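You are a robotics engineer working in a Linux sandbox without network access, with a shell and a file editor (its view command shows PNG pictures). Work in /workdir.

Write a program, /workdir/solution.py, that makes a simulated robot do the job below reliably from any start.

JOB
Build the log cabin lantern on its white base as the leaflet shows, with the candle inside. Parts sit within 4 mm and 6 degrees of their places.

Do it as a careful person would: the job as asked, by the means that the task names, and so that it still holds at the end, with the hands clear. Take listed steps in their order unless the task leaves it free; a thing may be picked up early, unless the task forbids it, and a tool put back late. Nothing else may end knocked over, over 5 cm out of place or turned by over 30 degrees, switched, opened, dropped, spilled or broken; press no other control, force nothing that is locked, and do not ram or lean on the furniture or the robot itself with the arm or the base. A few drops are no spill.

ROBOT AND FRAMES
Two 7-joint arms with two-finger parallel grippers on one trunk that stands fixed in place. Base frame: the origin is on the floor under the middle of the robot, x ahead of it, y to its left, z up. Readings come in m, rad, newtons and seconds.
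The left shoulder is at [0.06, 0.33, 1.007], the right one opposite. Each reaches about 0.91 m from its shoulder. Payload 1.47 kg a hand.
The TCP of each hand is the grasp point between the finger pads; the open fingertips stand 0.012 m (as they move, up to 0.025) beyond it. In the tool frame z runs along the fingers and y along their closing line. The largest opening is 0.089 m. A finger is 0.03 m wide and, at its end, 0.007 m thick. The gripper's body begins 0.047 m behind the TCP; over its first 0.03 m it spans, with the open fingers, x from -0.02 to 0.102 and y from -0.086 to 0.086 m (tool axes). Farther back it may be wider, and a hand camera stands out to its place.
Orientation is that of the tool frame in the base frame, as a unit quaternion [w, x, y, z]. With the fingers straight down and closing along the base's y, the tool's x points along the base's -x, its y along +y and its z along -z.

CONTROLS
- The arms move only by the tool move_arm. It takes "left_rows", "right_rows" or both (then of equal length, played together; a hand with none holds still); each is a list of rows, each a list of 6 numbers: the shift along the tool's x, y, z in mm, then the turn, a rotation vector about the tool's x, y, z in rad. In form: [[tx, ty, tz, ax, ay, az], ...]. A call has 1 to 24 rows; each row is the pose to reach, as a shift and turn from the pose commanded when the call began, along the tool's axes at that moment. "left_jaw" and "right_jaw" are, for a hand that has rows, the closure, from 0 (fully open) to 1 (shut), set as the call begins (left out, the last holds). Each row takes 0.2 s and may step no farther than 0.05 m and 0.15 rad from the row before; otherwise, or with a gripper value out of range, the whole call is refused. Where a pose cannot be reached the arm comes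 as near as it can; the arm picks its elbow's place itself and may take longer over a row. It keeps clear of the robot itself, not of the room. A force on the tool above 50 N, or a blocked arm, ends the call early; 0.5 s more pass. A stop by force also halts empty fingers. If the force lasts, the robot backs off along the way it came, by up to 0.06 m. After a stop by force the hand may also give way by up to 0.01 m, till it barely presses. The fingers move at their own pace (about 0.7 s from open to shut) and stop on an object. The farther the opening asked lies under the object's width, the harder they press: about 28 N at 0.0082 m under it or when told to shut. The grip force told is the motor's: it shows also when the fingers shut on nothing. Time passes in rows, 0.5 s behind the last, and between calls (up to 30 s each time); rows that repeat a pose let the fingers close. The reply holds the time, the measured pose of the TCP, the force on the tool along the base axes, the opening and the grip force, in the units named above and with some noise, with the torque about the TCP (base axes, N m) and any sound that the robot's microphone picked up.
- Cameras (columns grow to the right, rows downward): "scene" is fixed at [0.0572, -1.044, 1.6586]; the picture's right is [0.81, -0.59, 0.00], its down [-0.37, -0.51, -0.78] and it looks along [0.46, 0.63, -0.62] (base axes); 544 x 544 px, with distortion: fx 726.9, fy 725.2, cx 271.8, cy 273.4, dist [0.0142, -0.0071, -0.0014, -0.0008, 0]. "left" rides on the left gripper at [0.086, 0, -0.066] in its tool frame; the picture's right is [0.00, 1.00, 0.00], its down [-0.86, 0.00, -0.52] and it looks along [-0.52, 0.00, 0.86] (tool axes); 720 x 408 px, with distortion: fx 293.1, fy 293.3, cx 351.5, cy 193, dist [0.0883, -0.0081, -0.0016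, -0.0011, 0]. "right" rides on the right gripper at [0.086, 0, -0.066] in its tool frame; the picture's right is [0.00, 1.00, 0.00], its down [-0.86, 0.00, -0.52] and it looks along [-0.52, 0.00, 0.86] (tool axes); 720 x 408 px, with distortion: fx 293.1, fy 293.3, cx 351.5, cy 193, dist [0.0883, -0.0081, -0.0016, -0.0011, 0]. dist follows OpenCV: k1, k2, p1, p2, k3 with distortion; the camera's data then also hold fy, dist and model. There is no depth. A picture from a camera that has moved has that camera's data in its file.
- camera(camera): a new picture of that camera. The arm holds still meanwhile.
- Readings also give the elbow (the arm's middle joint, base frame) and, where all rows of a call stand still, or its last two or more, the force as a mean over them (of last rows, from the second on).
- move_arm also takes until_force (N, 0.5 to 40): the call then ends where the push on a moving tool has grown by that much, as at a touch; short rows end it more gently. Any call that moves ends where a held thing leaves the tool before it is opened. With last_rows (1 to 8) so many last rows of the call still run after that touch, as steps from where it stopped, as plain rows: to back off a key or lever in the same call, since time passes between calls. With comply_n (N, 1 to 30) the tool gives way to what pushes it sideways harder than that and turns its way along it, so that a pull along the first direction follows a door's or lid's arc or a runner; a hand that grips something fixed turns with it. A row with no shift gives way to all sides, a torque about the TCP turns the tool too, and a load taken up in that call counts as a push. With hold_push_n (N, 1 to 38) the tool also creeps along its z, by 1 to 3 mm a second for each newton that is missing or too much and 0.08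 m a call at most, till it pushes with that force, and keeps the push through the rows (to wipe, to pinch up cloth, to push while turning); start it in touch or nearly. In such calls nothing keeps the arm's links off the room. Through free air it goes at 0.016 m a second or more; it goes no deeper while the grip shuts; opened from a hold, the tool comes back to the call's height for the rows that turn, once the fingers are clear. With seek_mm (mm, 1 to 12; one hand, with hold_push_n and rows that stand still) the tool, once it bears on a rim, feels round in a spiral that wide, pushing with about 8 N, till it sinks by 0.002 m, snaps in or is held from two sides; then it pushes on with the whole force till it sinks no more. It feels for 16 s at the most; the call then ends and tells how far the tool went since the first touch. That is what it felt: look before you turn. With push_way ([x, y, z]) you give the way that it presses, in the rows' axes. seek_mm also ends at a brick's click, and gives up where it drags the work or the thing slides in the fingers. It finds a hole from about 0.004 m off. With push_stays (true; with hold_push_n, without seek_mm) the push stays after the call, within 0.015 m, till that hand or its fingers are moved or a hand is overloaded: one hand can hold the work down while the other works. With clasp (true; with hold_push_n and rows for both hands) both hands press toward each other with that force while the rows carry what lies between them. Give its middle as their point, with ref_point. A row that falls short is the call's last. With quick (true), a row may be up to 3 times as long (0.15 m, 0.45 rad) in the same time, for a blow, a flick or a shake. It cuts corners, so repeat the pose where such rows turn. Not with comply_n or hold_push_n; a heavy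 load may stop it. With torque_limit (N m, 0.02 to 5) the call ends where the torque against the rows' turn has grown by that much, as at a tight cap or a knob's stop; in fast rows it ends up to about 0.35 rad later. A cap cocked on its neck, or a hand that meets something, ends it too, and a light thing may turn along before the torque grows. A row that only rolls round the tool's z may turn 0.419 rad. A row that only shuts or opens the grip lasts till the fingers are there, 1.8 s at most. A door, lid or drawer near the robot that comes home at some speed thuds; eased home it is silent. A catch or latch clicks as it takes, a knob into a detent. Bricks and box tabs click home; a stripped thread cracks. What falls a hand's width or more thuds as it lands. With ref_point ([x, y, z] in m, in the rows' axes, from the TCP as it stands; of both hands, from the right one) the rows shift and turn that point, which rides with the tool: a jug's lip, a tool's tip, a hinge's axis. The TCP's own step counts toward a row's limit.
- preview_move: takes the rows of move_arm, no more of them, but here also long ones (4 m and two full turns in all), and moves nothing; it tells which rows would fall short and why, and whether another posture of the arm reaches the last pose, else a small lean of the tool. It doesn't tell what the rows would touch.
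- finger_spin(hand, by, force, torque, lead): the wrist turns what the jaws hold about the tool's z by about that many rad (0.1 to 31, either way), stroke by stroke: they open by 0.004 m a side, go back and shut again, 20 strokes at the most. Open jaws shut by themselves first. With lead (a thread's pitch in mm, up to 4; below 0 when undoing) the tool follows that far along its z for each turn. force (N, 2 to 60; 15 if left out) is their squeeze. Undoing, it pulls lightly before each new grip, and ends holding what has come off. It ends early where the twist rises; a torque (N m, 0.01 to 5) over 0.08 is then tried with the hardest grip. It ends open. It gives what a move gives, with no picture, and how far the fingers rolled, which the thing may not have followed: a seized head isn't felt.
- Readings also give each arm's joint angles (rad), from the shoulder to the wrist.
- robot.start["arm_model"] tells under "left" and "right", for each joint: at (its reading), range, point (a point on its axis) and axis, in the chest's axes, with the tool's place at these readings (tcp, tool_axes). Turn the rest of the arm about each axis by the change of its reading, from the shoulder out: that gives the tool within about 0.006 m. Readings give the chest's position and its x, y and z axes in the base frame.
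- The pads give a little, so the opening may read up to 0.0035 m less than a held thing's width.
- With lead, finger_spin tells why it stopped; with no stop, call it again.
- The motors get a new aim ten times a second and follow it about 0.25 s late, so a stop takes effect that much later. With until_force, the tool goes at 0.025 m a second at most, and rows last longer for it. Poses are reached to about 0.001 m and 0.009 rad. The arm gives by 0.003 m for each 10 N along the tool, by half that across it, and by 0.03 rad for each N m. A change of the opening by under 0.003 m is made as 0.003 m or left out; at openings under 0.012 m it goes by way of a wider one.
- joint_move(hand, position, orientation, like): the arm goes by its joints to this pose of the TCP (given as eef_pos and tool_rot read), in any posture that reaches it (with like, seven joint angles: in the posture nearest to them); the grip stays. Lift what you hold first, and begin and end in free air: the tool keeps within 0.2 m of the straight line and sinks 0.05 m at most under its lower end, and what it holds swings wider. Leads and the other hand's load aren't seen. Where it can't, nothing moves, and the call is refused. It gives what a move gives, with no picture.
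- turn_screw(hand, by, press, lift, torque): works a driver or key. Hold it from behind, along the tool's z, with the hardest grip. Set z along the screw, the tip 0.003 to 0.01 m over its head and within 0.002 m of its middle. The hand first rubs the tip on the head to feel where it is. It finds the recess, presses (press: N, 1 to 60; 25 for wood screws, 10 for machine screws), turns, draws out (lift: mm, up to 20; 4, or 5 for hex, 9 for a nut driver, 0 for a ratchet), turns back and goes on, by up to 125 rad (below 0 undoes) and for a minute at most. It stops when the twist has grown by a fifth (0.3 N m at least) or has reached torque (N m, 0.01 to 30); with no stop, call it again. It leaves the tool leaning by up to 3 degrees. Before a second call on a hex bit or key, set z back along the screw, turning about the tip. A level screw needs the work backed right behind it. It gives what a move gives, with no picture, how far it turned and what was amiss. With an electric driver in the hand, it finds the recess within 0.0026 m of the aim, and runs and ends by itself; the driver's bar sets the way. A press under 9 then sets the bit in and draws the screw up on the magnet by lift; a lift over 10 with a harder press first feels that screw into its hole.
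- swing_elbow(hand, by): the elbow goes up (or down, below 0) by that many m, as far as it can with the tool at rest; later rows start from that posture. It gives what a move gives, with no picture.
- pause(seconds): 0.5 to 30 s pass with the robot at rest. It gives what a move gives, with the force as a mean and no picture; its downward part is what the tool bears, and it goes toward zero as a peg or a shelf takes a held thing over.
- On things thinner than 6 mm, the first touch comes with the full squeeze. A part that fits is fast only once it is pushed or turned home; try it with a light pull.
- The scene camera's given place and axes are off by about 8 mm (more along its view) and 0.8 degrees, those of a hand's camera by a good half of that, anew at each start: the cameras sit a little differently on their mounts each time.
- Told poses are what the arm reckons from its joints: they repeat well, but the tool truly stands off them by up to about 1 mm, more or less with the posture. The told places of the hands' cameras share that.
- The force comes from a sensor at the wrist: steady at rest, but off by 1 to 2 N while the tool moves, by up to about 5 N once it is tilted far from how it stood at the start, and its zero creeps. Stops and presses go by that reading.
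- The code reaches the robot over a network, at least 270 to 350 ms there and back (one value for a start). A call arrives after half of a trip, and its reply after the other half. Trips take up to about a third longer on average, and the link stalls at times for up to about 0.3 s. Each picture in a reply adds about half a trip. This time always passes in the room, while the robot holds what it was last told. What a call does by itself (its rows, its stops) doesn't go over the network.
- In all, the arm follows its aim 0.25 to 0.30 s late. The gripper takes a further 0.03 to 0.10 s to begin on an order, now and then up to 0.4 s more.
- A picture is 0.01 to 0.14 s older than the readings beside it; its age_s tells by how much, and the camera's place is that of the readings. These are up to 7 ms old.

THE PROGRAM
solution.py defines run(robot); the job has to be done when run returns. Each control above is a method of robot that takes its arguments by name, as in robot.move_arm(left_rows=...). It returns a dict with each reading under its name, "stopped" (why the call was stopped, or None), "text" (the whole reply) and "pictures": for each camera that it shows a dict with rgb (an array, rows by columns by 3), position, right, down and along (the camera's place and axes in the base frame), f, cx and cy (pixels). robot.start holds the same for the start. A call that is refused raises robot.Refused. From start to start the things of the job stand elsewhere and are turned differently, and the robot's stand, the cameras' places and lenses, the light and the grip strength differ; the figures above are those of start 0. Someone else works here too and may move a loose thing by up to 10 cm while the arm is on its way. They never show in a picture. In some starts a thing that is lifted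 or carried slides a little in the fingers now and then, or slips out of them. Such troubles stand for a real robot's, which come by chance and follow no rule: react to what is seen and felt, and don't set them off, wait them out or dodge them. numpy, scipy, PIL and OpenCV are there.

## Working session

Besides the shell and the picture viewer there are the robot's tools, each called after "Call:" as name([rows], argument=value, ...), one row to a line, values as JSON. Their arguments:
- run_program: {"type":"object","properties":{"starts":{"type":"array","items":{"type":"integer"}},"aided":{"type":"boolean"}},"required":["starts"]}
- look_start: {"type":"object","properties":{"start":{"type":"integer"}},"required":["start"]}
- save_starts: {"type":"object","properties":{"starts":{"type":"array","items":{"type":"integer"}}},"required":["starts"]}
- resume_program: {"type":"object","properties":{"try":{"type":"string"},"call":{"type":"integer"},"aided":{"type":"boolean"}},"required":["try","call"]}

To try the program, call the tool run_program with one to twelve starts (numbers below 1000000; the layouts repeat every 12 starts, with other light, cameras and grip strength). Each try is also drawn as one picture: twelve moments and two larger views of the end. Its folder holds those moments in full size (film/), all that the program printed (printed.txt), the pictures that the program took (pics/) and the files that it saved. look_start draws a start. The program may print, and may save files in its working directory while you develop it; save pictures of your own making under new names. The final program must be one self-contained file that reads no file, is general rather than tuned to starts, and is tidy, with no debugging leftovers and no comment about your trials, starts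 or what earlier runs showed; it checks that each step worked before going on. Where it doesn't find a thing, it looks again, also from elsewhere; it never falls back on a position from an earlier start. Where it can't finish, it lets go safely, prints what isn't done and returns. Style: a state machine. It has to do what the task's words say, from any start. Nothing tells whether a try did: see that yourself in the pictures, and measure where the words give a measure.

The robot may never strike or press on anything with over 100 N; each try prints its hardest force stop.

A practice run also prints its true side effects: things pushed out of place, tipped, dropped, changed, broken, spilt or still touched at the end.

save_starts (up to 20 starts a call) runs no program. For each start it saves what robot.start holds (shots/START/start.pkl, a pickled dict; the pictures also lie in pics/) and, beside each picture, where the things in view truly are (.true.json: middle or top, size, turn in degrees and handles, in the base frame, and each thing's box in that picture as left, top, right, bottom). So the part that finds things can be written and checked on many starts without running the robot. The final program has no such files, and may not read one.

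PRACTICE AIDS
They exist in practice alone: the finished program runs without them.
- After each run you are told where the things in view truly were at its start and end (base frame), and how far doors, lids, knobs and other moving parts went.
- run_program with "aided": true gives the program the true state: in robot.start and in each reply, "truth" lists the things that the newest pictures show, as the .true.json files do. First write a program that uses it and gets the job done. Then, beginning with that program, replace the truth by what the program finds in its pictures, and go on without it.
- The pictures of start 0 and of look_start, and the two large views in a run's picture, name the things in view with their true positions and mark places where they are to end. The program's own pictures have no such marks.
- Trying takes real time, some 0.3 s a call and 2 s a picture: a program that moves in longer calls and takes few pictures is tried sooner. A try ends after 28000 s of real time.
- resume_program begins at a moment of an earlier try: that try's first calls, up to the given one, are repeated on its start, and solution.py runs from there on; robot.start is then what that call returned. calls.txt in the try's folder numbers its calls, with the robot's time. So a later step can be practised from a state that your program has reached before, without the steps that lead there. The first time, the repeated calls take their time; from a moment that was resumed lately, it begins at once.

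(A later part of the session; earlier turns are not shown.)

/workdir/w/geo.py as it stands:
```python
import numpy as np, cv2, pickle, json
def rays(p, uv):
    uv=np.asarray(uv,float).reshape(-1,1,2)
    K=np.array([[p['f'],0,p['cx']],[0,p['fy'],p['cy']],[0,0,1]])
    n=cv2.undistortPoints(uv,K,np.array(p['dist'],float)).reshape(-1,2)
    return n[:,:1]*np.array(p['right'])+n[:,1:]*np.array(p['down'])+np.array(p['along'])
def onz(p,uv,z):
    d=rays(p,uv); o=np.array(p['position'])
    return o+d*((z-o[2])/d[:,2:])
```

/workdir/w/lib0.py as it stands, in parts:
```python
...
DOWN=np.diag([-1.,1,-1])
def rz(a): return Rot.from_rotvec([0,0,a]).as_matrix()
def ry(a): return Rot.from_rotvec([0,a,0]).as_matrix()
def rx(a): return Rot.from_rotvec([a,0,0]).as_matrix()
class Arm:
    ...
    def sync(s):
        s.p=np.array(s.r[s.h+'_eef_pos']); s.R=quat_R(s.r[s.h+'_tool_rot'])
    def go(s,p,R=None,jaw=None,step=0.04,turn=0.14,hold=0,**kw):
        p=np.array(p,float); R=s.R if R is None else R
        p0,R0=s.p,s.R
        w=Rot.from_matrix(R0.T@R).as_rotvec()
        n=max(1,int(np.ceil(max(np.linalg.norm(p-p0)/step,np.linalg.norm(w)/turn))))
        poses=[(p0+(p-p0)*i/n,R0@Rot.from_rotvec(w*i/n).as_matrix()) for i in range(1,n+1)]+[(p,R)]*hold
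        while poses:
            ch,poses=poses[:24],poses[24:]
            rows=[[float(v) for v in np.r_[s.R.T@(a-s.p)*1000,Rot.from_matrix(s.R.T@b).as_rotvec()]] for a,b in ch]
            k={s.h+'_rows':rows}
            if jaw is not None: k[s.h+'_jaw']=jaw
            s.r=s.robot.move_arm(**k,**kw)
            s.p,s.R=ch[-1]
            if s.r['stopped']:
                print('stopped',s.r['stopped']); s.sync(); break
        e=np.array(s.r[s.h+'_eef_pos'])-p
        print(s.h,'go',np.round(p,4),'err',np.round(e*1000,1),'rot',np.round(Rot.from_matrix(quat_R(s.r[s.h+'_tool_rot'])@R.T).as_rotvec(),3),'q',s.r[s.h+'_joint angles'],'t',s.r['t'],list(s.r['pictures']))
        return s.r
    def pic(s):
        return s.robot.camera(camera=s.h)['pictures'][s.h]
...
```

```bash
cd /workdir; python3 - <<'E'
import re
s=open('w/lib0.py').read()
s=s.replace("""        e=np.array(s.r[s.h+'_eef_pos'])-p
""","""        e=np.array(s.r[s.h+'_eef_pos'])-p
        if np.linalg.norm(e)>0.004: print('SHORT',s.r['text'][:400]); s.sync()
""")
open('w/lib0.py','w').write(s)
E
python3 -c "
import sys; sys.path.insert(0,'w')
from geo import *
s=pickle.load(open('shots/7/start.pkl','rb'))
p=s['pictures']['scene']
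print(onz(p,[(341,155),(267,443),(317,472)],0.76))
"
cat w/lib0.py > solution.py; cat >> solution.py <<'E'
def run(robot):
    L=Arm(robot,'left'); Rr=Arm(robot,'right')
    Rr.go([0.36,-0.42,1.05])
    def look(A,p,yaw=0,tilt=0):
        A.go(p,rz(np.radians(yaw))@ry(-np.radians(tilt))@DOWN); A.pic()
    look(L,[0.60,0.10,0.88])
    look(L,[0.58,0.06,0.81])
    look(L,[0.55,0.16,0.79])
    look(L,[0.58,0.30,0.79])
    look(L,[0.60,0.36,0.87],45,10)
    look(L,[0.60,0.32,0.84],80,10)
    look(L,[0.68,0.40,0.90],10,10)
    look(L,[0.77,0.42,0.83],0,20)
    look(L,[0.66,0.20,0.90],0,10)
    look(L,[0.68,0.05,0.81],-60,20)
    look(L,[0.70,-0.02,0.81],-20,25)
    look(L,[0.72,-0.03,0.86],-20,15)
    look(L,[0.55,0.10,0.90],0,0)
    look(L,[0.42,0.35,1.0],0,0)
    look(Rr,[0.58,-0.30,0.90])
    look(Rr,[0.56,-0.09,0.81],20)
    look(Rr,[0.70,-0.16,0.81],20,15)
    look(Rr,[0.69,-0.10,0.80],30,25)
    look(Rr,[0.70,-0.30,0.90],0,15)
    look(Rr,[0.84,-0.30,0.83],10,40)
    look(Rr,[0.70,-0.40,0.88],-40,15)
    look(Rr,[0.55,-0.50,0.88],0,0)
    look(Rr,[0.45,-0.50,0.84],0,30)
E
```

```text
[[ 0.89171886  0.38245371  0.76      ]
 [ 0.55587982 -0.46229377  0.76      ]
 [ 0.62980157 -0.52219193  0.76      ]]
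```

Call:
run_program(starts=[7], aided=true)

```text
start 7: the program ran to its end; ended at 65 s after 47 calls; force stops 0; side effects: none; picture: runs/003_start7/film.png
truly, at the start (base frame, m): cabin base middle [0.721, -0.065, 0.755], turned -91.0 degrees; battery candle middle [0.575, 0.059, 0.758], turned -71.0 degrees; long dark log middle [0.654, 0.218, 0.751], turned -92.0 degrees; long dark log middle [0.819, 0.198, 0.751], turned -104.0 degrees; short log middle [0.572, -0.244, 0.751], turned -4.0 degrees; short log middle [0.6, -0.295, 0.751], turned 0.0 degrees; long pale log middle [0.545, 0.224, 0.751], turned -90.0 degrees; long pale log middle [0.698, 0.235, 0.751], turned -90.0 degrees; short log middle [0.594, -0.35, 0.751], turned 5.0 degrees; short log middle [0.596, -0.416, 0.751], turned 2.0 degrees; long pale log middle [0.593, 0.234, 0.751], turned -93.0 degrees; long pale log middle [0.75, 0.241, 0.751], turned -85.0 degrees; gable middle [0.601, 0.397, 0.773], turned -5.0 degrees; gable middle [0.759, -0.495, 0.773], turned -5.0 degrees; ridge beam middle [0.877, -0.295, 0.76], turned -69.0 degrees; roof board middle [0.553, -0.09, 0.751], turned -94.0 degrees
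truly, at the end (base frame, m): cabin base middle [0.721, -0.065, 0.755], turned -91.0 degrees; battery candle middle [0.575, 0.059, 0.758], turned -71.0 degrees; long dark log middle [0.654, 0.218, 0.751], turned -92.0 degrees; long dark log middle [0.819, 0.198, 0.751], turned -104.0 degrees; short log middle [0.572, -0.244, 0.751], turned -4.0 degrees; short log middle [0.6, -0.295, 0.751], turned 0.0 degrees; long pale log middle [0.545, 0.224, 0.751], turned -90.0 degrees; long pale log middle [0.698, 0.235, 0.751], turned -90.0 degrees; short log middle [0.594, -0.35, 0.751], turned 5.0 degrees; short log middle [0.596, -0.416, 0.751], turned 2.0 degrees; long pale log middle [0.593, 0.234, 0.751], turned -93.0 degrees; long pale log middle [0.75, 0.241, 0.751], turned -85.0 degrees; gable middle [0.601, 0.397, 0.773], turned -5.0 degrees; gable middle [0.759, -0.495, 0.773], turned -5.0 degrees; ridge beam middle [0.877, -0.295, 0.76], turned -69.0 degrees; roof board middle [0.553, -0.09, 0.751], turned -94.0 degrees
61] t 24.0 []
left go [0.66 0.2  0.9 ] err [-0.4  0.9 -0.5] rot [0.005 0.002 0.008] q [-0.253, 0.489, 0.565, 1.714, -0.396, 0.873, -2.662] t 26.8 []
SHORT t: 29.7
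left_eef_pos: [0.6774, 0.0697, 0.8218]
left_tool_rot: [0.145, 0.432, 0.887, -0.076]
left_force: [-0.3, 0.3, -0.4]
left_wrist_torque: [-0.07, -0.03, 0.0]
left_grip_width: 0.0888
left_gripper_force: 0.1
left_joint angles: [-0.545, 1.541, 1.602, 1.531, -1.559, 1.274, -3.058]
left_elbow: [0.3381, 0.437, 1.0169]
left hand out of reach, approached as far as the arm can: row 8 (row 8: joint 7 at 
left go [0.68 0.05 0.81] err [-2.6 19.7 11.8] rot [0.012 0.019 0.139] q [-0.545, 1.541, 1.602, 1.531, -1.559, 1.274, -3.058] t 29.7 []
left go [ 0.7  -0.02  0.81] err [ 1.1 -0.4  0.6] rot [ 0.    -0.001  0.003] q [-0.26, 1.489, 1.489, 1.374, -1.796, 1.199, -2.309] t 32.0 []
left go [ 0.72 -0.03  0.86] err [ 0.6  0.2 -0.3] rot [ 0.002 -0.001 -0.004] q [-0.002, 1.436, 1.567, 0.923, -1.604, 1.429, -2.564] t 34.8 []
left go [0.55 0.1  0.9 ] err [ 0.1 -0.3 -0.1] rot [-0.004  0.002  0.   ] q [-0.614, 1.361, 1.763, 1.751, -1.325, 1.714, -1.967] t 38.1 []
left go [0.42 0.35 1.  ] err [0.3 0.1 0.1] rot [-0.006  0.     0.   ] q [-1.414, 1.475, 2.22, 2.204, -1.068, 2.009, -2.204] t 41.2 []
right go [ 0.58 -0.3   0.9 ] err [-0.1  0.2 -1. ] rot [-0.002  0.004 -0.002] q [2.068, -0.775, -1.738, 1.887, -0.82, 1.234, -2.531] t 44.2 []
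right go [ 0.56 -0.09  0.81] err [ 0.8  0.1 -0.1] rot [ 0.002  0.002 -0.001] q [2.635, -0.958, -1.936, 1.799, -0.995, 1.145, -2.442] t 46.8 []
right go [ 0.7  -0.16  0.81] err [-0.3  0.8 -0.4] rot [0.002 0.003 0.004] q [2.587, -1.091, -2.005, 1.569, -1.182, 0.958, -2.627] t 48.9 []
right go [ 0.69 -0.1   0.8 ] err [-0.4 -0.5 -0.3] rot [-0.002 -0.     0.   ] q [2.604, -1.1, -2.04, 1.682, -1.351, 0.714, -2.592] t 50.7 []
right go [ 0.7 -0.3  0.9] err [0.1 0.9 0.7] rot [0.004 0.001 0.001] q [2.3, -0.887, -1.915, 1.635, -1.026, 1.047, -2.52] t 53.3 []
right go [ 0.84 -0.3   0.83] err [-0.5 -0.3 -1.1] rot [ 0.     0.006 -0.002] q [2.515, -1.227, -2.14, 1.3, -1.419, 0.517, -2.59] t 55.6 []
right go [ 0.7  -0.4   0.88] err [-0.3 -0.2  0.2] rot [0.004 0.    0.001] q [2.306, -0.827, -2.084, 1.587, -1.023, 1.079, -1.953] t 58.5 []
right go [ 0.55 -0.5   0.88] err [0.8 1.2 0.4] rot [-0.002  0.002 -0.004] q [1.684, -0.803, -1.759, 1.915, -0.862, 1.204, -2.896] t 61.9 []
right go [ 0.45 -0.5   0.84] err [ 0.8  1.3 -0.1] rot [-0.002 -0.     0.001] q [0.92, -0.792, -1.625, 2.621, -1.449, 0.394, -2.67] t 64.3 []
```

```bash
cd /workdir; cat runs/003_start7/printed.txt | cut -c1-400 | head -50; cat > w/mont.py <<'E'
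import sys,glob,cv2,numpy as np,os
d=sys.argv[1]; out=sys.argv[2]; a=int(sys.argv[3]); b=int(sys.argv[4]); cols=int(sys.argv[5]) if len(sys.argv)>5 else 2
fs=[f for f in sorted(glob.glob(d+'/pics/*.png')) if 'scene' not in f and a<=int(os.path.basename(f).split('_')[0])<=b]
ims=[]
for f in fs:
    im=cv2.imread(f)[::-1,::-1].copy(); cv2.putText(im,os.path.basename(f),(300,20),0,0.6,(0,255,255),2); ims.append(im)
while len(ims)%cols: ims.append(np.zeros_like(ims[0]))
m=np.vstack([np.hstack(ims[i:i+cols]) for i in range(0,len(ims),cols)])
if m.shape[1]>1800: m=cv2.resize(m,None,fx=1800/m.shape[1],fy=1800/m.shape[1],interpolation=cv2.INTER_AREA)
cv2.imwrite(out,m)
E
ls runs/003_start7/pics/*.png | tr '\n' ' '; python3 w/mont.py runs/003_start7 w/a.png 1 17; python3 w/mont.py runs/003_start7 w/b.png 18 33;  python3 w/mont.py runs/003_start7 w/c.png 34 50
```

```text
right go [ 0.36 -0.42  1.05] err [ 0.  -0.4 -0.5] rot [ 0.004 -0.     0.   ] q [1.047, -1.056, -0.799, 2.258, -0.681, 1.724, -2.688] t 1.7 []
left go [0.6  0.1  0.88] err [-0.3 -0.3  0.4] rot [ 0.     0.    -0.002] q [0.394, 0.471, 0.01, 1.663, -0.005, 1.007, -2.737] t 4.6 []
left go [0.58 0.06 0.81] err [0.  0.6 0.3] rot [0. 0. 0.] q [0.447, 0.567, 0.037, 1.728, -0.026, 0.846, -2.648] t 7.4 []
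left go [0.55 0.16 0.79] err [-0.7  0.1  0.3] rot [-0.002 -0.002 -0.002] q [0.337, 0.414, -0.003, 2.047, 0.005, 0.677, -2.813] t 9.3 []
left go [0.58 0.3  0.79] err [-0.1 -1.2 -0.7] rot [ 0.     0.    -0.002] q [0.012, 0.424, 0.049, 2.035, -0.031, 0.682, -3.061] t 12.2 []
left go [0.6  0.36 0.87] err [-0.1 -0.8 -0.4] rot [-0.    -0.001  0.002] q [0.117, 0.269, -0.143, 2.039, -0.126, 0.714, -2.283] t 14.9 []
left go [0.6  0.32 0.84] err [-0.8  0.3 -0.4] rot [-0.    -0.004  0.004] q [0.265, 0.38, -0.206, 1.953, -0.136, 0.801, -1.574] t 18.0 []
left go [0.68 0.4  0.9 ] err [-0.2  0.1  0.5] rot [-0.001 -0.    -0.004] q [-0.154, 0.452, 0.051, 1.681, -0.045, 0.834, -3.053] t 21.2 []
left go [0.77 0.42 0.83] err [ 0.4 -0.9  0.3] rot [-0.004 -0.003  0.001] q [-0.445, 0.815, 0.408, 1.442, -0.391, 0.611, -3.061] t 24.0 []
left go [0.66 0.2  0.9 ] err [-0.4  0.9 -0.5] rot [0.005 0.002 0.008] q [-0.253, 0.489, 0.565, 1.714, -0.396, 0.873, -2.662] t 26.8 []
SHORT t: 29.7
left_eef_pos: [0.6774, 0.0697, 0.8218]
left_tool_rot: [0.145, 0.432, 0.887, -0.076]
left_force: [-0.3, 0.3, -0.4]
left_wrist_torque: [-0.07, -0.03, 0.0]
left_grip_width: 0.0888
left_gripper_force: 0.1
left_joint angles: [-0.545, 1.541, 1.602, 1.531, -1.559, 1.274, -3.058]
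left_elbow: [0.3381, 0.437, 1.0169]
left hand out of reach, approached as far as the arm can: row 8 (row 8: joint 7 at 
left go [0.68 0.05 0.81] err [-2.6 19.7 11.8] rot [0.012 0.019 0.139] q [-0.545, 1.541, 1.602, 1.531, -1.559, 1.274, -3.058] t 29.7 []
left go [ 0.7  -0.02  0.81] err [ 1.1 -0.4  0.6] rot [ 0.    -0.001  0.003] q [-0.26, 1.489, 1.489, 1.374, -1.796, 1.199, -2.309] t 32.0 []
left go [ 0.72 -0.03  0.86] err [ 0.6  0.2 -0.3] rot [ 0.002 -0.001 -0.004] q [-0.002, 1.436, 1.567, 0.923, -1.604, 1.429, -2.564] t 34.8 []
left go [0.55 0.1  0.9 ] err [ 0.1 -0.3 -0.1] rot [-0.004  0.002  0.   ] q [-0.614, 1.361, 1.763, 1.751, -1.325, 1.714, -1.967] t 38.1 []
left go [0.42 0.35 1.  ] err [0.3 0.1 0.1] rot [-0.006  0.     0.   ] q [-1.414, 1.475, 2.22, 2.204, -1.068, 2.009, -2.204] t 41.2 []
right go [ 0.58 -0.3   0.9 ] err [-0.1  0.2 -1. ] rot [-0.002  0.004 -0.002] q [2.068, -0.775, -1.738, 1.887, -0.82, 1.234, -2.531] t 44.2 []
right go [ 0.56 -0.09  0.81] err [ 0.8  0.1 -0.1] rot [ 0.002  0.002 -0.001] q [2.635, -0.958, -1.936, 1.799, -0.995, 1.145, -2.442] t 46.8 []
right go [ 0.7  -0.16  0.81] err [-0.3  0.8 -0.4] rot [0.002 0.003 0.004] q [2.587, -1.091, -2.005, 1.569, -1.182, 0.958, -2.627] t 48.9 []
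right go [ 0.69 -0.1   0.8 ] err [-0.4 -0.5 -0.3] rot [-0.002 -0.     0.   ] q [2.604, -1.1, -2.04, 1.682, -1.351, 0.714, -2.592] t 50.7 []
right go [ 0.7 -0.3  0.9] err [0.1 0.9 0.7] rot [0.004 0.001 0.001] q [2.3, -0.887, -1.915, 1.635, -1.026, 1.047, -2.52] t 53.3 []
right go [ 0.84 -0.3   0.83] err [-0.5 -0.3 -1.1] rot [ 0.     0.006 -0.002] q [2.515, -1.227, -2.14, 1.3, -1.419, 0.517, -2.59] t 55.6 []
right go [ 0.7  -0.4   0.88] err [-0.3 -0.2  0.2] rot [0.004 0.    0.001] q [2.306, -0.827, -2.084, 1.587, -1.023, 1.079, -1.953] t 58.5 []
right go [ 0.55 -0.5   0.88] err [0.8 1.2 0.4] rot [-0.002  0.002 -0.004] q [1.684, -0.803, -1.759, 1.915, -0.862, 1.204, -2.896] t 61.9 []
right go [ 0.45 -0.5   0.84] err [ 0.8  1.3 -0.1] rot [-0.002 -0.     0.001] q [0.92, -0.792, -1.625, 2.621, -1.449, 0.394, -2.67] t 64.3 []
runs/003_start7/pics/000_left.png runs/003_start7/pics/000_right.png runs/003_start7/pics/000_scene.png runs/003_start7/pics/003_left.png runs/003_start7/pics/006_left.png runs/003_start7/pics/008_left.png runs/003_start7/pics/010_left.png runs/003_start7/pics/013_left.png runs/003_start7/pics/016_left.png runs/003_start7/pics/018_left.png runs/003_start7/pics/021_left.png runs/003_start7/pics/023_left.png runs/003_start7/pics/026_left.png runs/003_start7/pics/028_left.png runs/003_start7/pics/031_left.png runs/003_start7/pics/033_left.png runs/003_start7/pics/036_left.png runs/003_start7/pics/038_right.png runs/003_start7/pics/041_right.png runs/003_start7/pics/043_right.png runs/003_start7/pics/045_right.png runs/003_start7/pics/048_right.png runs/003_start7/pics/050_right.png runs/003_start7/pics/053_right.png runs/003_start7/pics/055_right.png runs/003_start7/pics/058_right.png 
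```

View /workdir/w/a.png

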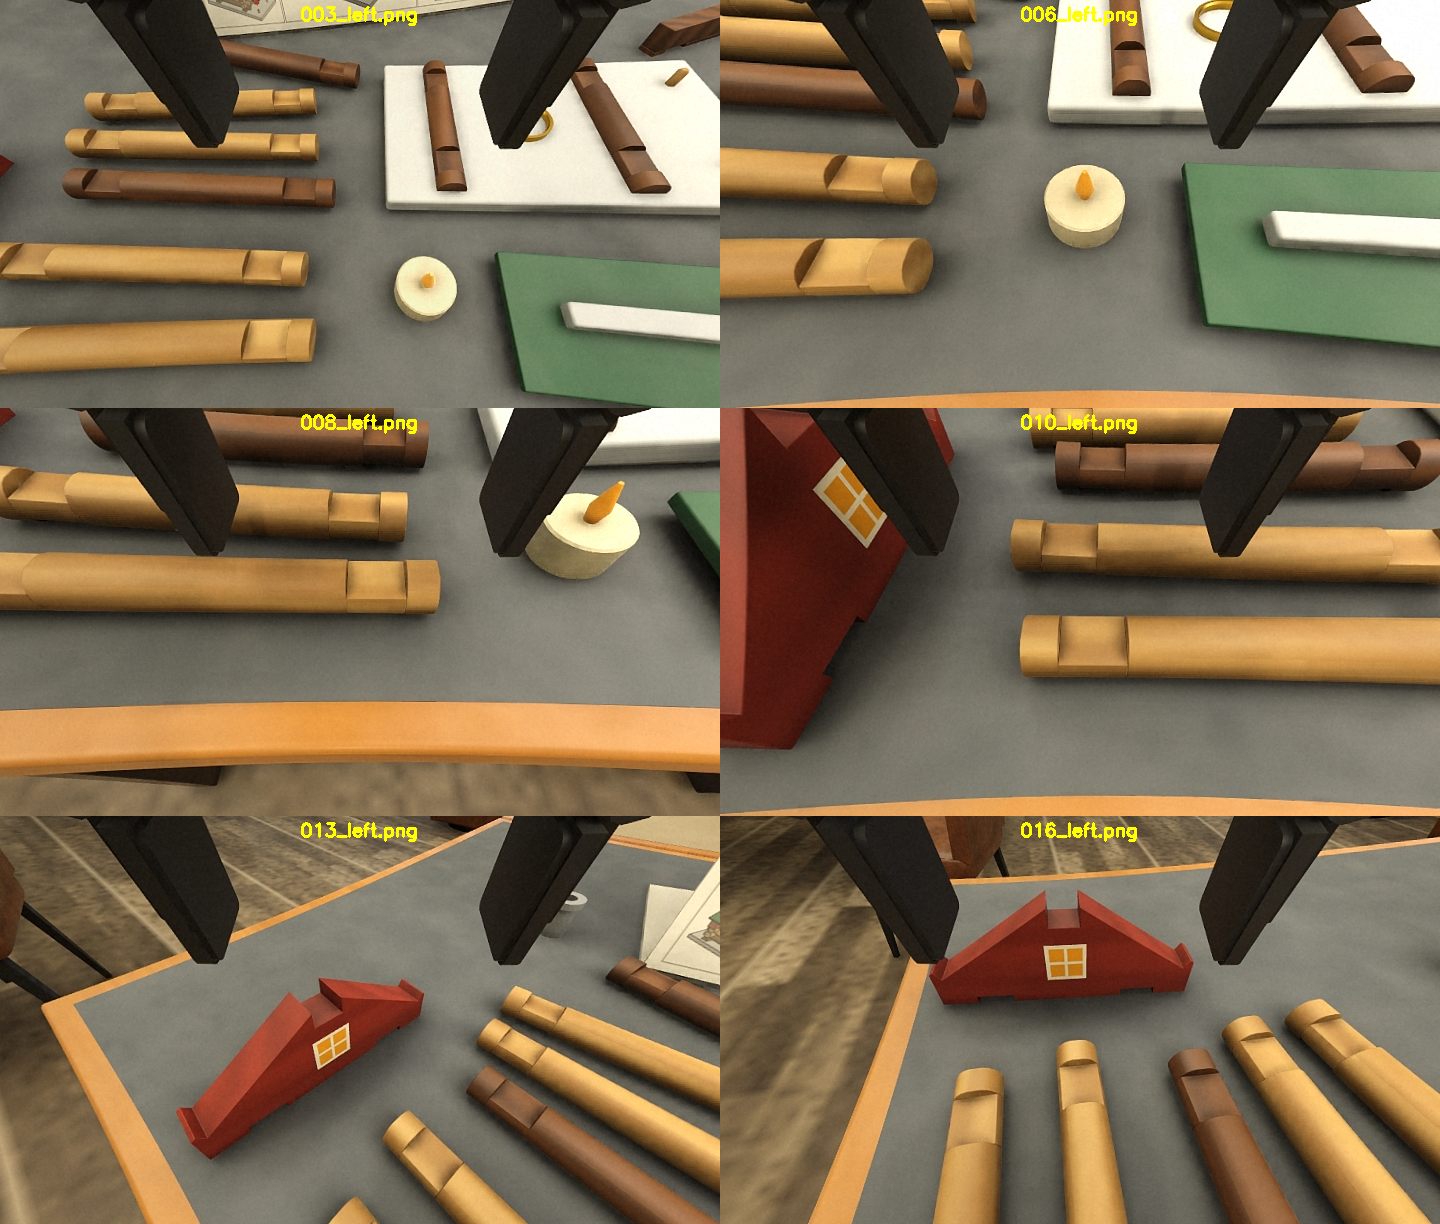

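View /workdir/w/b.png

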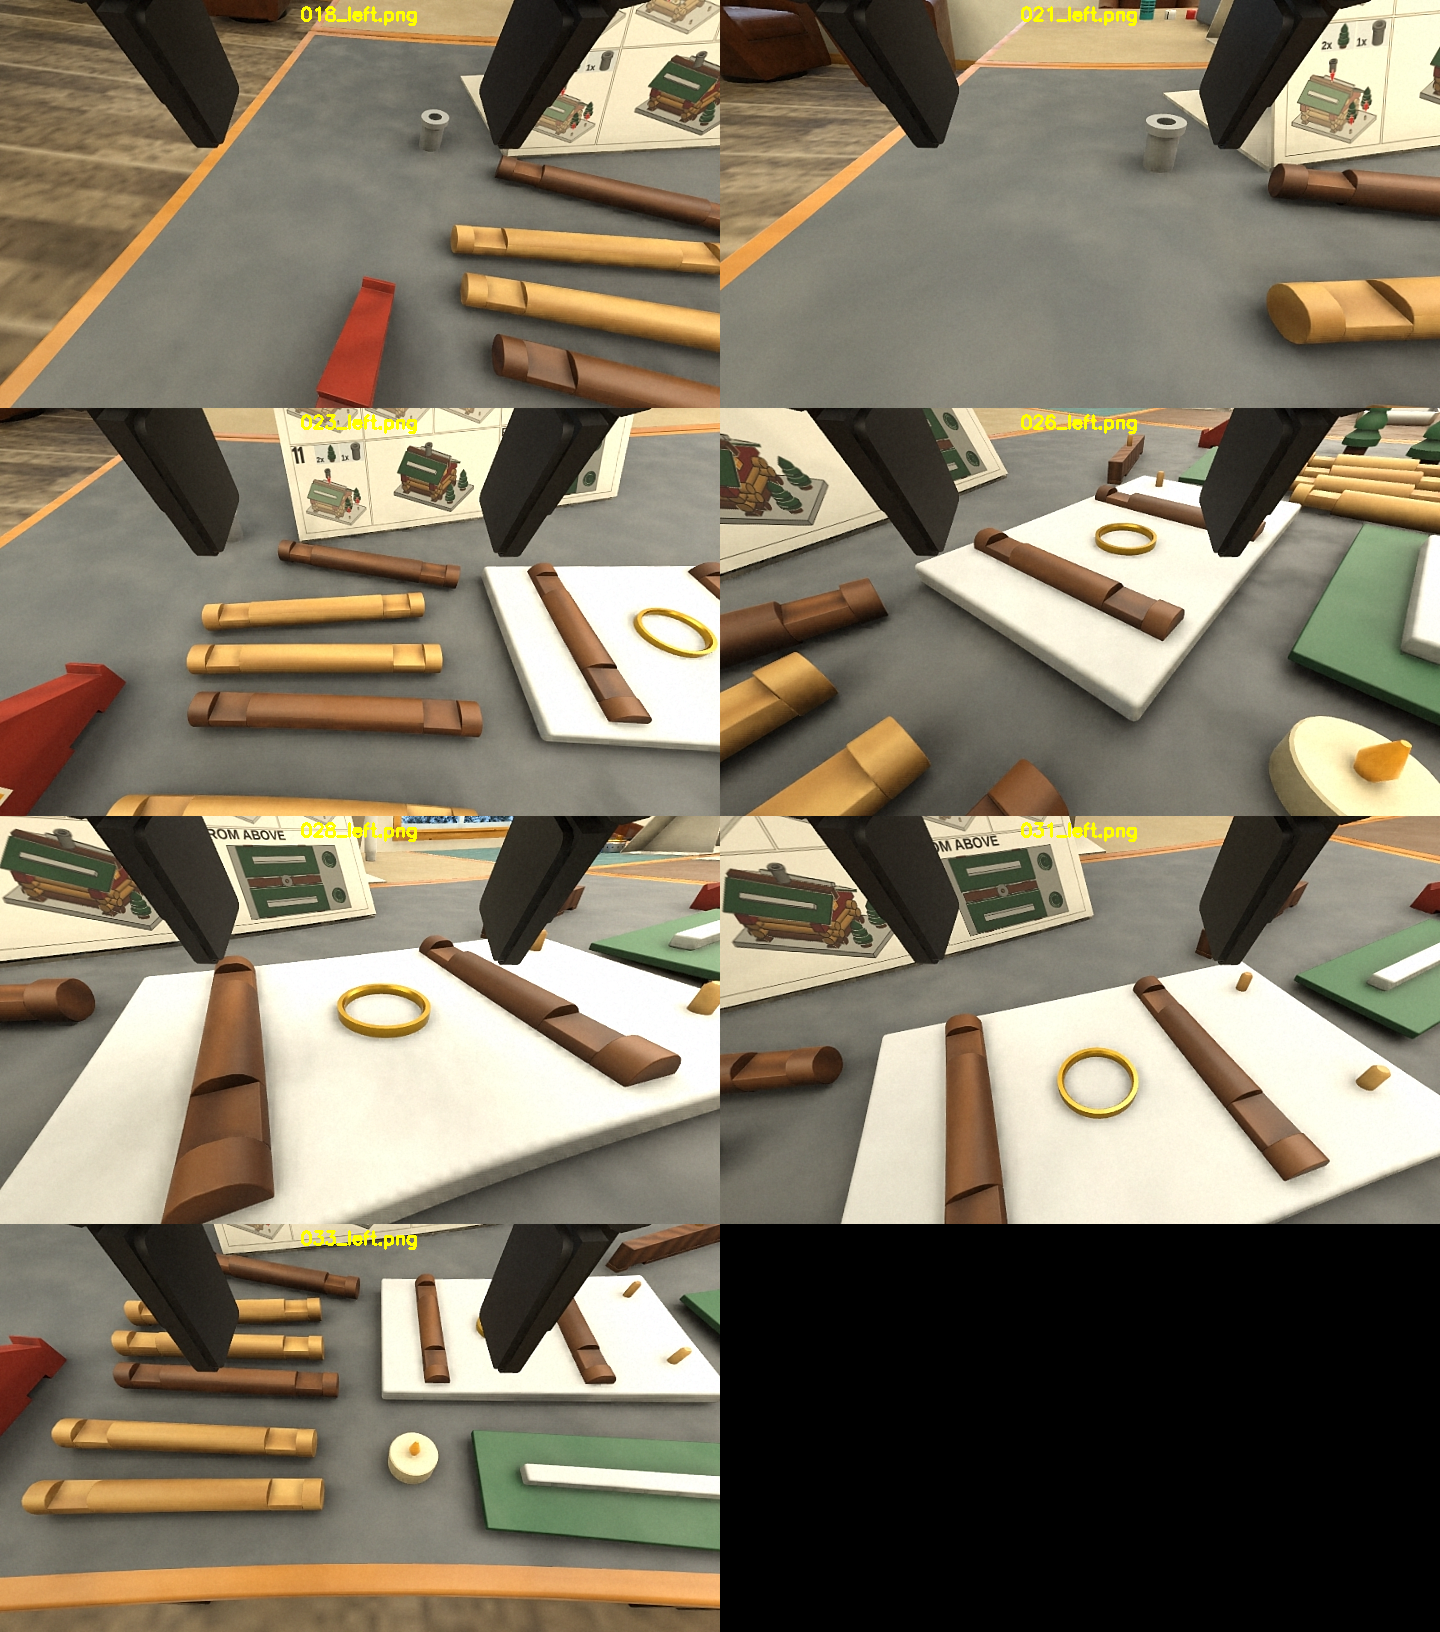

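View /workdir/w/c.png

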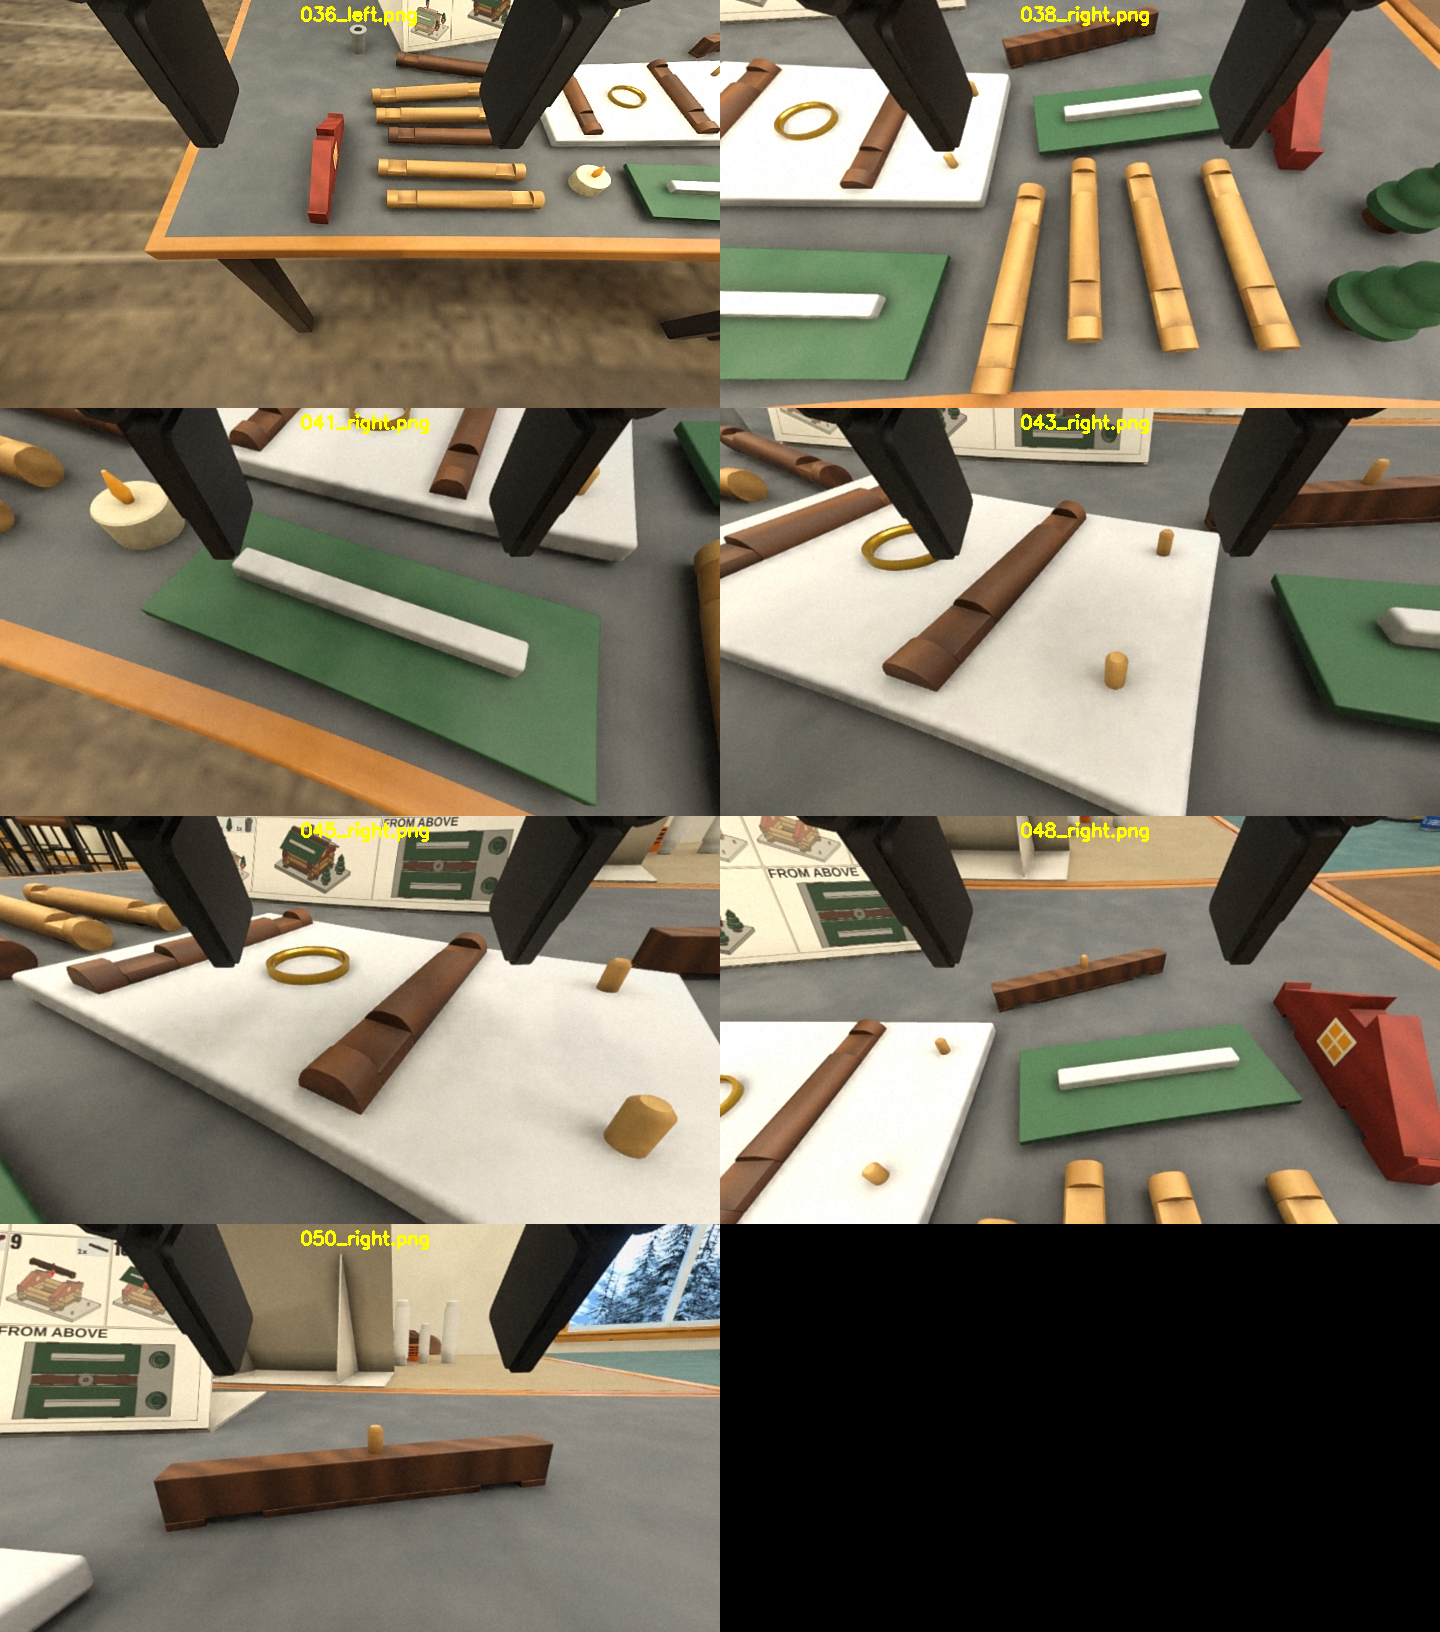

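```bash
cd /workdir; python3 w/mont.py runs/003_start7 w/c.png 51 60
```

```text
(no output)
```

View /workdir/w/c.png

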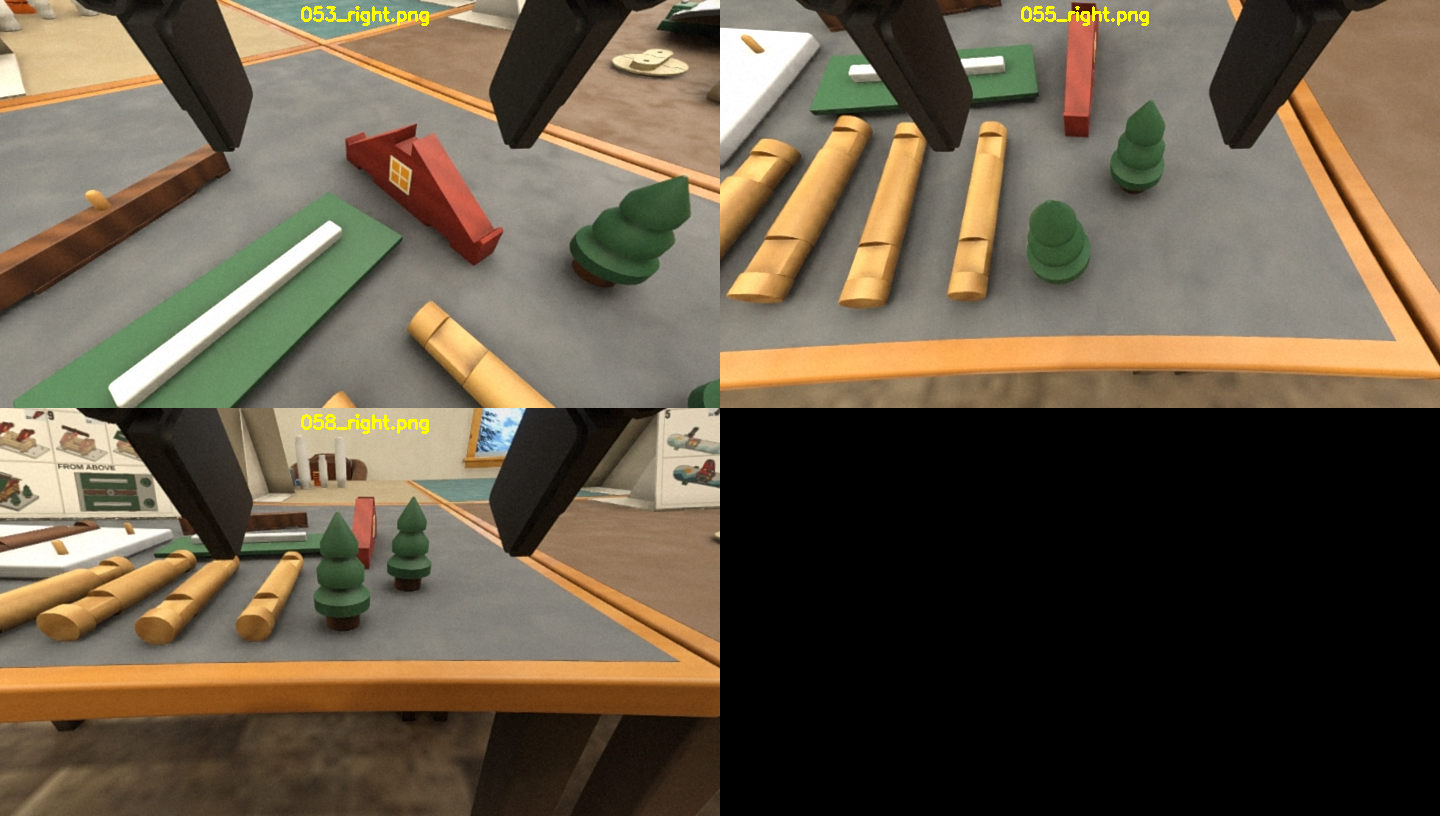

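```bash
cd /workdir; python3 -c "
import sys; sys.path.insert(0,'w')
from geo import *
def L(n):
    p=json.load(open('runs/003_start7/pics/'+n+'.json')); return p
def tri(obs):
    A=np.zeros((3,3));b=np.zeros(3)
    for n,(u,v) in obs:
        p=L(n); d=rays(p,[(719-u,407-v)])[0]; d/=np.linalg.norm(d); M=np.eye(3)-np.outer(d,d); A+=M; b+=M@p['position']
    return np.linalg.solve(A,b)
print('chimney top',tri([('018_left',(435,116)),('021_left',(446,121)),('036_left',(358,29))]))
print('tree tip',tri([('053_right',(684,177)),('055_right',(430,101)),('058_right',(413,89))]))
print('tree2 tip',tri([('055_right',(331,201)),('058_right',(337,104))]))
print('candle tip',tri([('003_left',(428,277)),('006_left',(365,171)),('008_left',(621,75))]))
print('ridge peg',tri([('048_right',(364,140)),('050_right',(376,202)),('053_right',(91,193))]))
"

```

```text
chimney top [0.87449821 0.36399759 0.7843902 ]
tree tip [ 0.61884937 -0.53775686  0.82462697]
tree2 tip [ 0.54635865 -0.4797785   0.82333445]
candle tip [0.57113706 0.06344693 0.78178437]
ridge peg [ 0.87604743 -0.29619973  0.78121819]
```

```bash
cd /workdir; cat w/lib0.py > solution.py; cat >> solution.py <<'E'
def T(yaw,tilt=0,roll=0):
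    return rz(np.radians(yaw))@ry(-np.radians(tilt))@rx(np.radians(roll))@rz(np.pi)@DOWN
def run(robot):
    L=Arm(robot,'left'); Rr=Arm(robot,'right')
    L.go([0.45,0.28,1.0],rz(1.6)@DOWN); L.go([0.45,0.28,1.0],T(0))
    Rr.go([0.45,-0.28,1.0],rz(-1.6)@DOWN); Rr.go([0.45,-0.28,1.0],T(0))
    def show(A,B,p,R,jaw,sg,yaws):
        p=np.array(p)
        A.go(p+[0,0,0.09],R,jaw=jaw); A.pic(); r=A.go(p,R,step=0.015,until_force=8)
        print('force',r[A.h+'_force'])
        r=A.go(A.p,jaw=1.0,hold=6); print('GRIP',r[A.h+'_grip_width'],r[A.h+'_gripper_force'],r[A.h+'_force']); A.pic()
        p=A.p.copy()
        A.go(p+[0,0,0.12],step=0.02); r=robot.pause(seconds=1); print('held',r[A.h+'_grip_width'],r[A.h+'_force'],r[A.h+'_wrist_torque']); A.pic()
        P=np.array([0.45,-0.04*sg,0.98])
        for yw in yaws:
            A.go(P,T(yw)); 
            B.go([0.45,0.09*sg,0.90],T(-90*sg,85)); B.pic()
        A.go(P,T(yaws[-1]))
        A.go(P,rx(sg*1.2)@T(yaws[-1])); B.pic()
        A.go(P,T(yaws[-1]))
        B.go([0.45,0.28*sg,1.0],T(0))
        A.go(p+[0,0,0.12],R); A.go(p+[0,0,0.01],R,step=0.02); A.go(p-[0,0,0.003],until_force=3,step=0.005); A.go(A.p,jaw=jaw,hold=4); A.go(p+[0,0,0.12])
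        A.go([0.45,-0.28*sg,1.0],T(0))
    show(Rr,L,[0.594,-0.35,0.765],T(5),0.55,1,[60,0])
    show(Rr,L,[0.553,-0.09,0.775],T(-94+180),0.5,1,[90,0])
    show(Rr,L,[0.759,-0.495,0.785],T(-5,20),0.4,1,[60,0])
    show(Rr,L,[0.618,-0.536,0.785],T(0),0.1,1,[0])
    show(L,Rr,[0.575,0.059,0.768],T(-20),0.2,-1,[0])
    show(L,Rr,[0.873,0.362,0.772],T(0,42),0.3,-1,[0])
E
```

```text
(no output)
```

Call:
run_program(starts=[7], aided=true)

```text
start 7: the program ran to its end; ended at 322 s after 145 calls; force stops 0; side effects: none; picture: runs/004_start7/film.png
truly, at the start (base frame, m): cabin base middle [0.721, -0.065, 0.755], turned -91.0 degrees; battery candle middle [0.575, 0.059, 0.758], turned -71.0 degrees; long dark log middle [0.654, 0.218, 0.751], turned -92.0 degrees; long dark log middle [0.819, 0.198, 0.751], turned -104.0 degrees; short log middle [0.572, -0.244, 0.751], turned -4.0 degrees; short log middle [0.6, -0.295, 0.751], turned 0.0 degrees; long pale log middle [0.545, 0.224, 0.751], turned -90.0 degrees; long pale log middle [0.698, 0.235, 0.751], turned -90.0 degrees; short log middle [0.594, -0.35, 0.751], turned 5.0 degrees; short log middle [0.596, -0.416, 0.751], turned 2.0 degrees; long pale log middle [0.593, 0.234, 0.751], turned -93.0 degrees; long pale log middle [0.75, 0.241, 0.751], turned -85.0 degrees; gable middle [0.601, 0.397, 0.773], turned -5.0 degrees; gable middle [0.759, -0.495, 0.773], turned -5.0 degrees; ridge beam middle [0.877, -0.295, 0.76], turned -69.0 degrees; roof board middle [0.553, -0.09, 0.751], turned -94.0 degrees
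truly, at the end (base frame, m): cabin base middle [0.721, -0.065, 0.755], turned -91.0 degrees; battery candle middle [0.576, 0.062, 0.758], turned -72.0 degrees; long dark log middle [0.654, 0.218, 0.751], turned -92.0 degrees; long dark log middle [0.819, 0.198, 0.751], turned -104.0 degrees; short log middle [0.572, -0.244, 0.751], turned -4.0 degrees; short log middle [0.6, -0.295, 0.751], turned 0.0 degrees; long pale log middle [0.545, 0.224, 0.751], turned -90.0 degrees; long pale log middle [0.698, 0.235, 0.751], turned -90.0 degrees; short log middle [0.594, -0.349, 0.751], turned 5.0 degrees; short log middle [0.596, -0.416, 0.751], turned 2.0 degrees; long pale log middle [0.593, 0.234, 0.751], turned -93.0 degrees; long pale log middle [0.75, 0.241, 0.751], turned -85.0 degrees; gable middle [0.601, 0.397, 0.773], turned -5.0 degrees; gable middle [0.759, -0.494, 0.773], turned -5.0 degrees; ridge beam middle [0.877, -0.295, 0.76], turned -69.0 degrees; roof board middle [0.552, -0.09, 0.751], turned -94.0 degrees
005, 1.178, 0.129] t 268.4 []
left go [0.873 0.362 0.862] err [-0.9  0.9 -0.8] rot [-0.002 -0.002 -0.001] q [-0.052, 0.953, 0.019, 1.253, 0.079, 0.202, -0.115] t 272.5 []
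left go [0.873 0.362 0.772] err [-1.5  1.3 -1.9] rot [-0.002 -0.002 -0.001] q [-0.059, 1.141, 0.035, 1.185, 0.075, 0.082, -0.129] t 278.2 []
force [-0.1, 0.3, 0.7]
left go [0.873 0.362 0.772] err [-1.4  1.2 -1.6] rot [-0.002 -0.002 -0.001] q [-0.059, 1.141, 0.035, 1.185, 0.075, 0.082, -0.129] t 280.9 []
GRIP 0.0276 27.4 [0.2, 0.1, 0.5]
left go [0.873 0.362 0.892] err [-1.7  1.6 -1.1] rot [-0.001  0.001  0.002] q [-0.052, 0.899, 0.017, 1.258, 0.072, 0.253, -0.108] t 283.5 []
held 0.0276 [0.1, 0.1, 0.4] [-0.02, 0.07, -0.02]
left go [0.45 0.04 0.98] err [-0.7  0.9  0.5] rot [-0.004  0.     0.   ] q [0.574, 0.04, 0.065, 1.955, 0.0, 1.143, 0.639] t 289.5 []
right go [ 0.45 -0.09  0.9 ] err [ 1.8  0.2 -1.2] rot [ 0.    -0.005 -0.003] q [1.815, -1.339, -1.777, 2.491, 0.421, 0.469, -2.101] t 293.3 []
left go [0.45 0.04 0.98] err [-0.6  0.8  0.4] rot [-0.006  0.     0.   ] q [0.574, 0.04, 0.065, 1.957, 0.0, 1.141, 0.639] t 294.9 []
left go [0.45 0.04 0.98] err [-0.2  0.5  0.3] rot [-0.005 -0.005  0.003] q [0.461, -0.035, -0.23, 2.388, 1.456, 1.147, -0.721] t 297.7 []
left go [0.45 0.04 0.98] err [-0.4  0.8  0.3] rot [-0.008 -0.004  0.002] q [0.546, 0.038, 0.093, 1.958, 0.0, 1.138, 0.641] t 300.9 []
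right go [ 0.45 -0.28  1.  ] err [ 0.5 -0.5 -0.4] rot [-0.    -0.006 -0.006] q [0.354, -0.284, -0.206, 2.236, -0.063, 1.182, 0.185] t 304.7 []
left go [0.873 0.362 0.892] err [-2.   0.4 -1.5] rot [0.    0.001 0.004] q [-0.042, 0.899, 0.005, 1.258, 0.084, 0.253, -0.112] t 309.2 []
left go [0.873 0.362 0.782] err [-1.5  0.8 -1.3] rot [0.    0.001 0.004] q [-0.054, 1.115, 0.028, 1.199, 0.082, 0.094, -0.127] t 312.0 []
stopped stopped in row 3 (left hand): the force on the tool changed by as much as was asked; the commanded pose now lies on the row's line, as far along as the tool got
left go [0.873 0.362 0.769] err [-1.5  0.9  1.7] rot [0.    0.001 0.004] q [-0.056, 1.14, 0.03, 1.185, 0.082, 0.084, -0.129] t 313.8 []
left go [0.8715 0.3629 0.7707] err [ 0.  -0.1  0. ] rot [0. 0. 0.] q [-0.056, 1.14, 0.03, 1.185, 0.082, 0.084, -0.129] t 316.1 []
left go [0.873 0.362 0.892] err [-0.3  1.   0.4] rot [0. 0. 0.] q [-0.045, 0.902, 0.009, 1.246, 0.079, 0.262, -0.108] t 317.9 []
left go [0.45 0.28 1.  ] err [-0.5  1.7 -0.7] rot [-0.006 -0.008  0.   ] q [0.115, -0.284, 0.005, 2.241, 0.007, 1.176, 0.117] t 321.3 []
```

```bash
cd /workdir; grep -E "GRIP|held|force|stopped|SHORT" runs/004_start7/printed.txt | cut -c1-200; ls runs/004_start7/pics/*.png | xargs -n1 basename | tr '\n' ' '; python3 w/mont.py runs/004_start7 w/a.png 1 50 
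```

```text
force [0.1, -0.2, 0.1]
GRIP 0.0228 28.1 [-0.6, 0.0, 2.7]
held 0.0228 [0.1, 0.0, -0.3] [0.01, 0.0, -0.01]
stopped stopped in row 3 (right hand): the force on the tool changed by as much as was asked; the commanded pose now lies on the row's line, as far along as the tool got
force [0.1, 0.9, 2.3]
GRIP 0.014 27.9 [-1.5, -0.7, 6.9]
held 0.014 [-0.5, 0.2, -0.4] [-0.04, -0.09, 0.0]
stopped stopped in row 3 (right hand): the force on the tool changed by as much as was asked; the commanded pose now lies on the row's line, as far along as the tool got
SHORT t: 105.9
left_force: [0.1, 0.4, 0.2]
left_gripper_force: 0.0
force [-0.4, -0.1, 0.1]
GRIP 0.0224 28.0 [-0.3, -0.3, 0.0]
held 0.0224 [-0.2, -0.2, -0.8] [0.02, -0.03, 0.01]
stopped stopped in row 3 (right hand): the force on the tool changed by as much as was asked; the commanded pose now lies on the row's line, as far along as the tool got
force [-0.5, -0.2, 0.2]
GRIP 0.0416 25.4 [-0.3, 0.0, 1.1]
held 0.0416 [-0.3, -0.2, -0.3] [0.03, -0.06, 0.0]
stopped stopped in row 3 (right hand): the force on the tool changed by as much as was asked; the commanded pose now lies on the row's line, as far along as the tool got
force [0.3, 0.0, 0.4]
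GRIP 0.0377 28.0 [0.3, 0.4, 2.4]
held 0.0377 [0.1, 0.3, 0.6] [-0.05, 0.01, 0.01]
stopped stopped in row 3 (left hand): the force on the tool changed by as much as was asked; the commanded pose now lies on the row's line, as far along as the tool got
SHORT t: 261.6
left_force: [-0.4, 0.7, 1.1]
left_gripper_force: 27.9
force [-0.1, 0.3, 0.7]
GRIP 0.0276 27.4 [0.2, 0.1, 0.5]
held 0.0276 [0.1, 0.1, 0.4] [-0.02, 0.07, -0.02]
stopped stopped in row 3 (left hand): the force on the tool changed by as much as was asked; the commanded pose now lies on the row's line, as far along as the tool got
000_left.png 000_right.png 000_scene.png 008_right.png 012_right.png 016_right.png 020_left.png 024_left.png 028_left.png 041_right.png 045_right.png 049_right.png 053_left.png 056_left.png 060_left.png 074_right.png 078_right.png 081_right.png 085_left.png 089_left.png 092_left.png 105_right.png 109_right.png 112_right.png 116_left.png 119_left.png 131_left.png 135_left.png 138_left.png 142_right.png 145_right.png 157_left.png 160_left.png 163_left.png 167_right.png 170_right.png 
```

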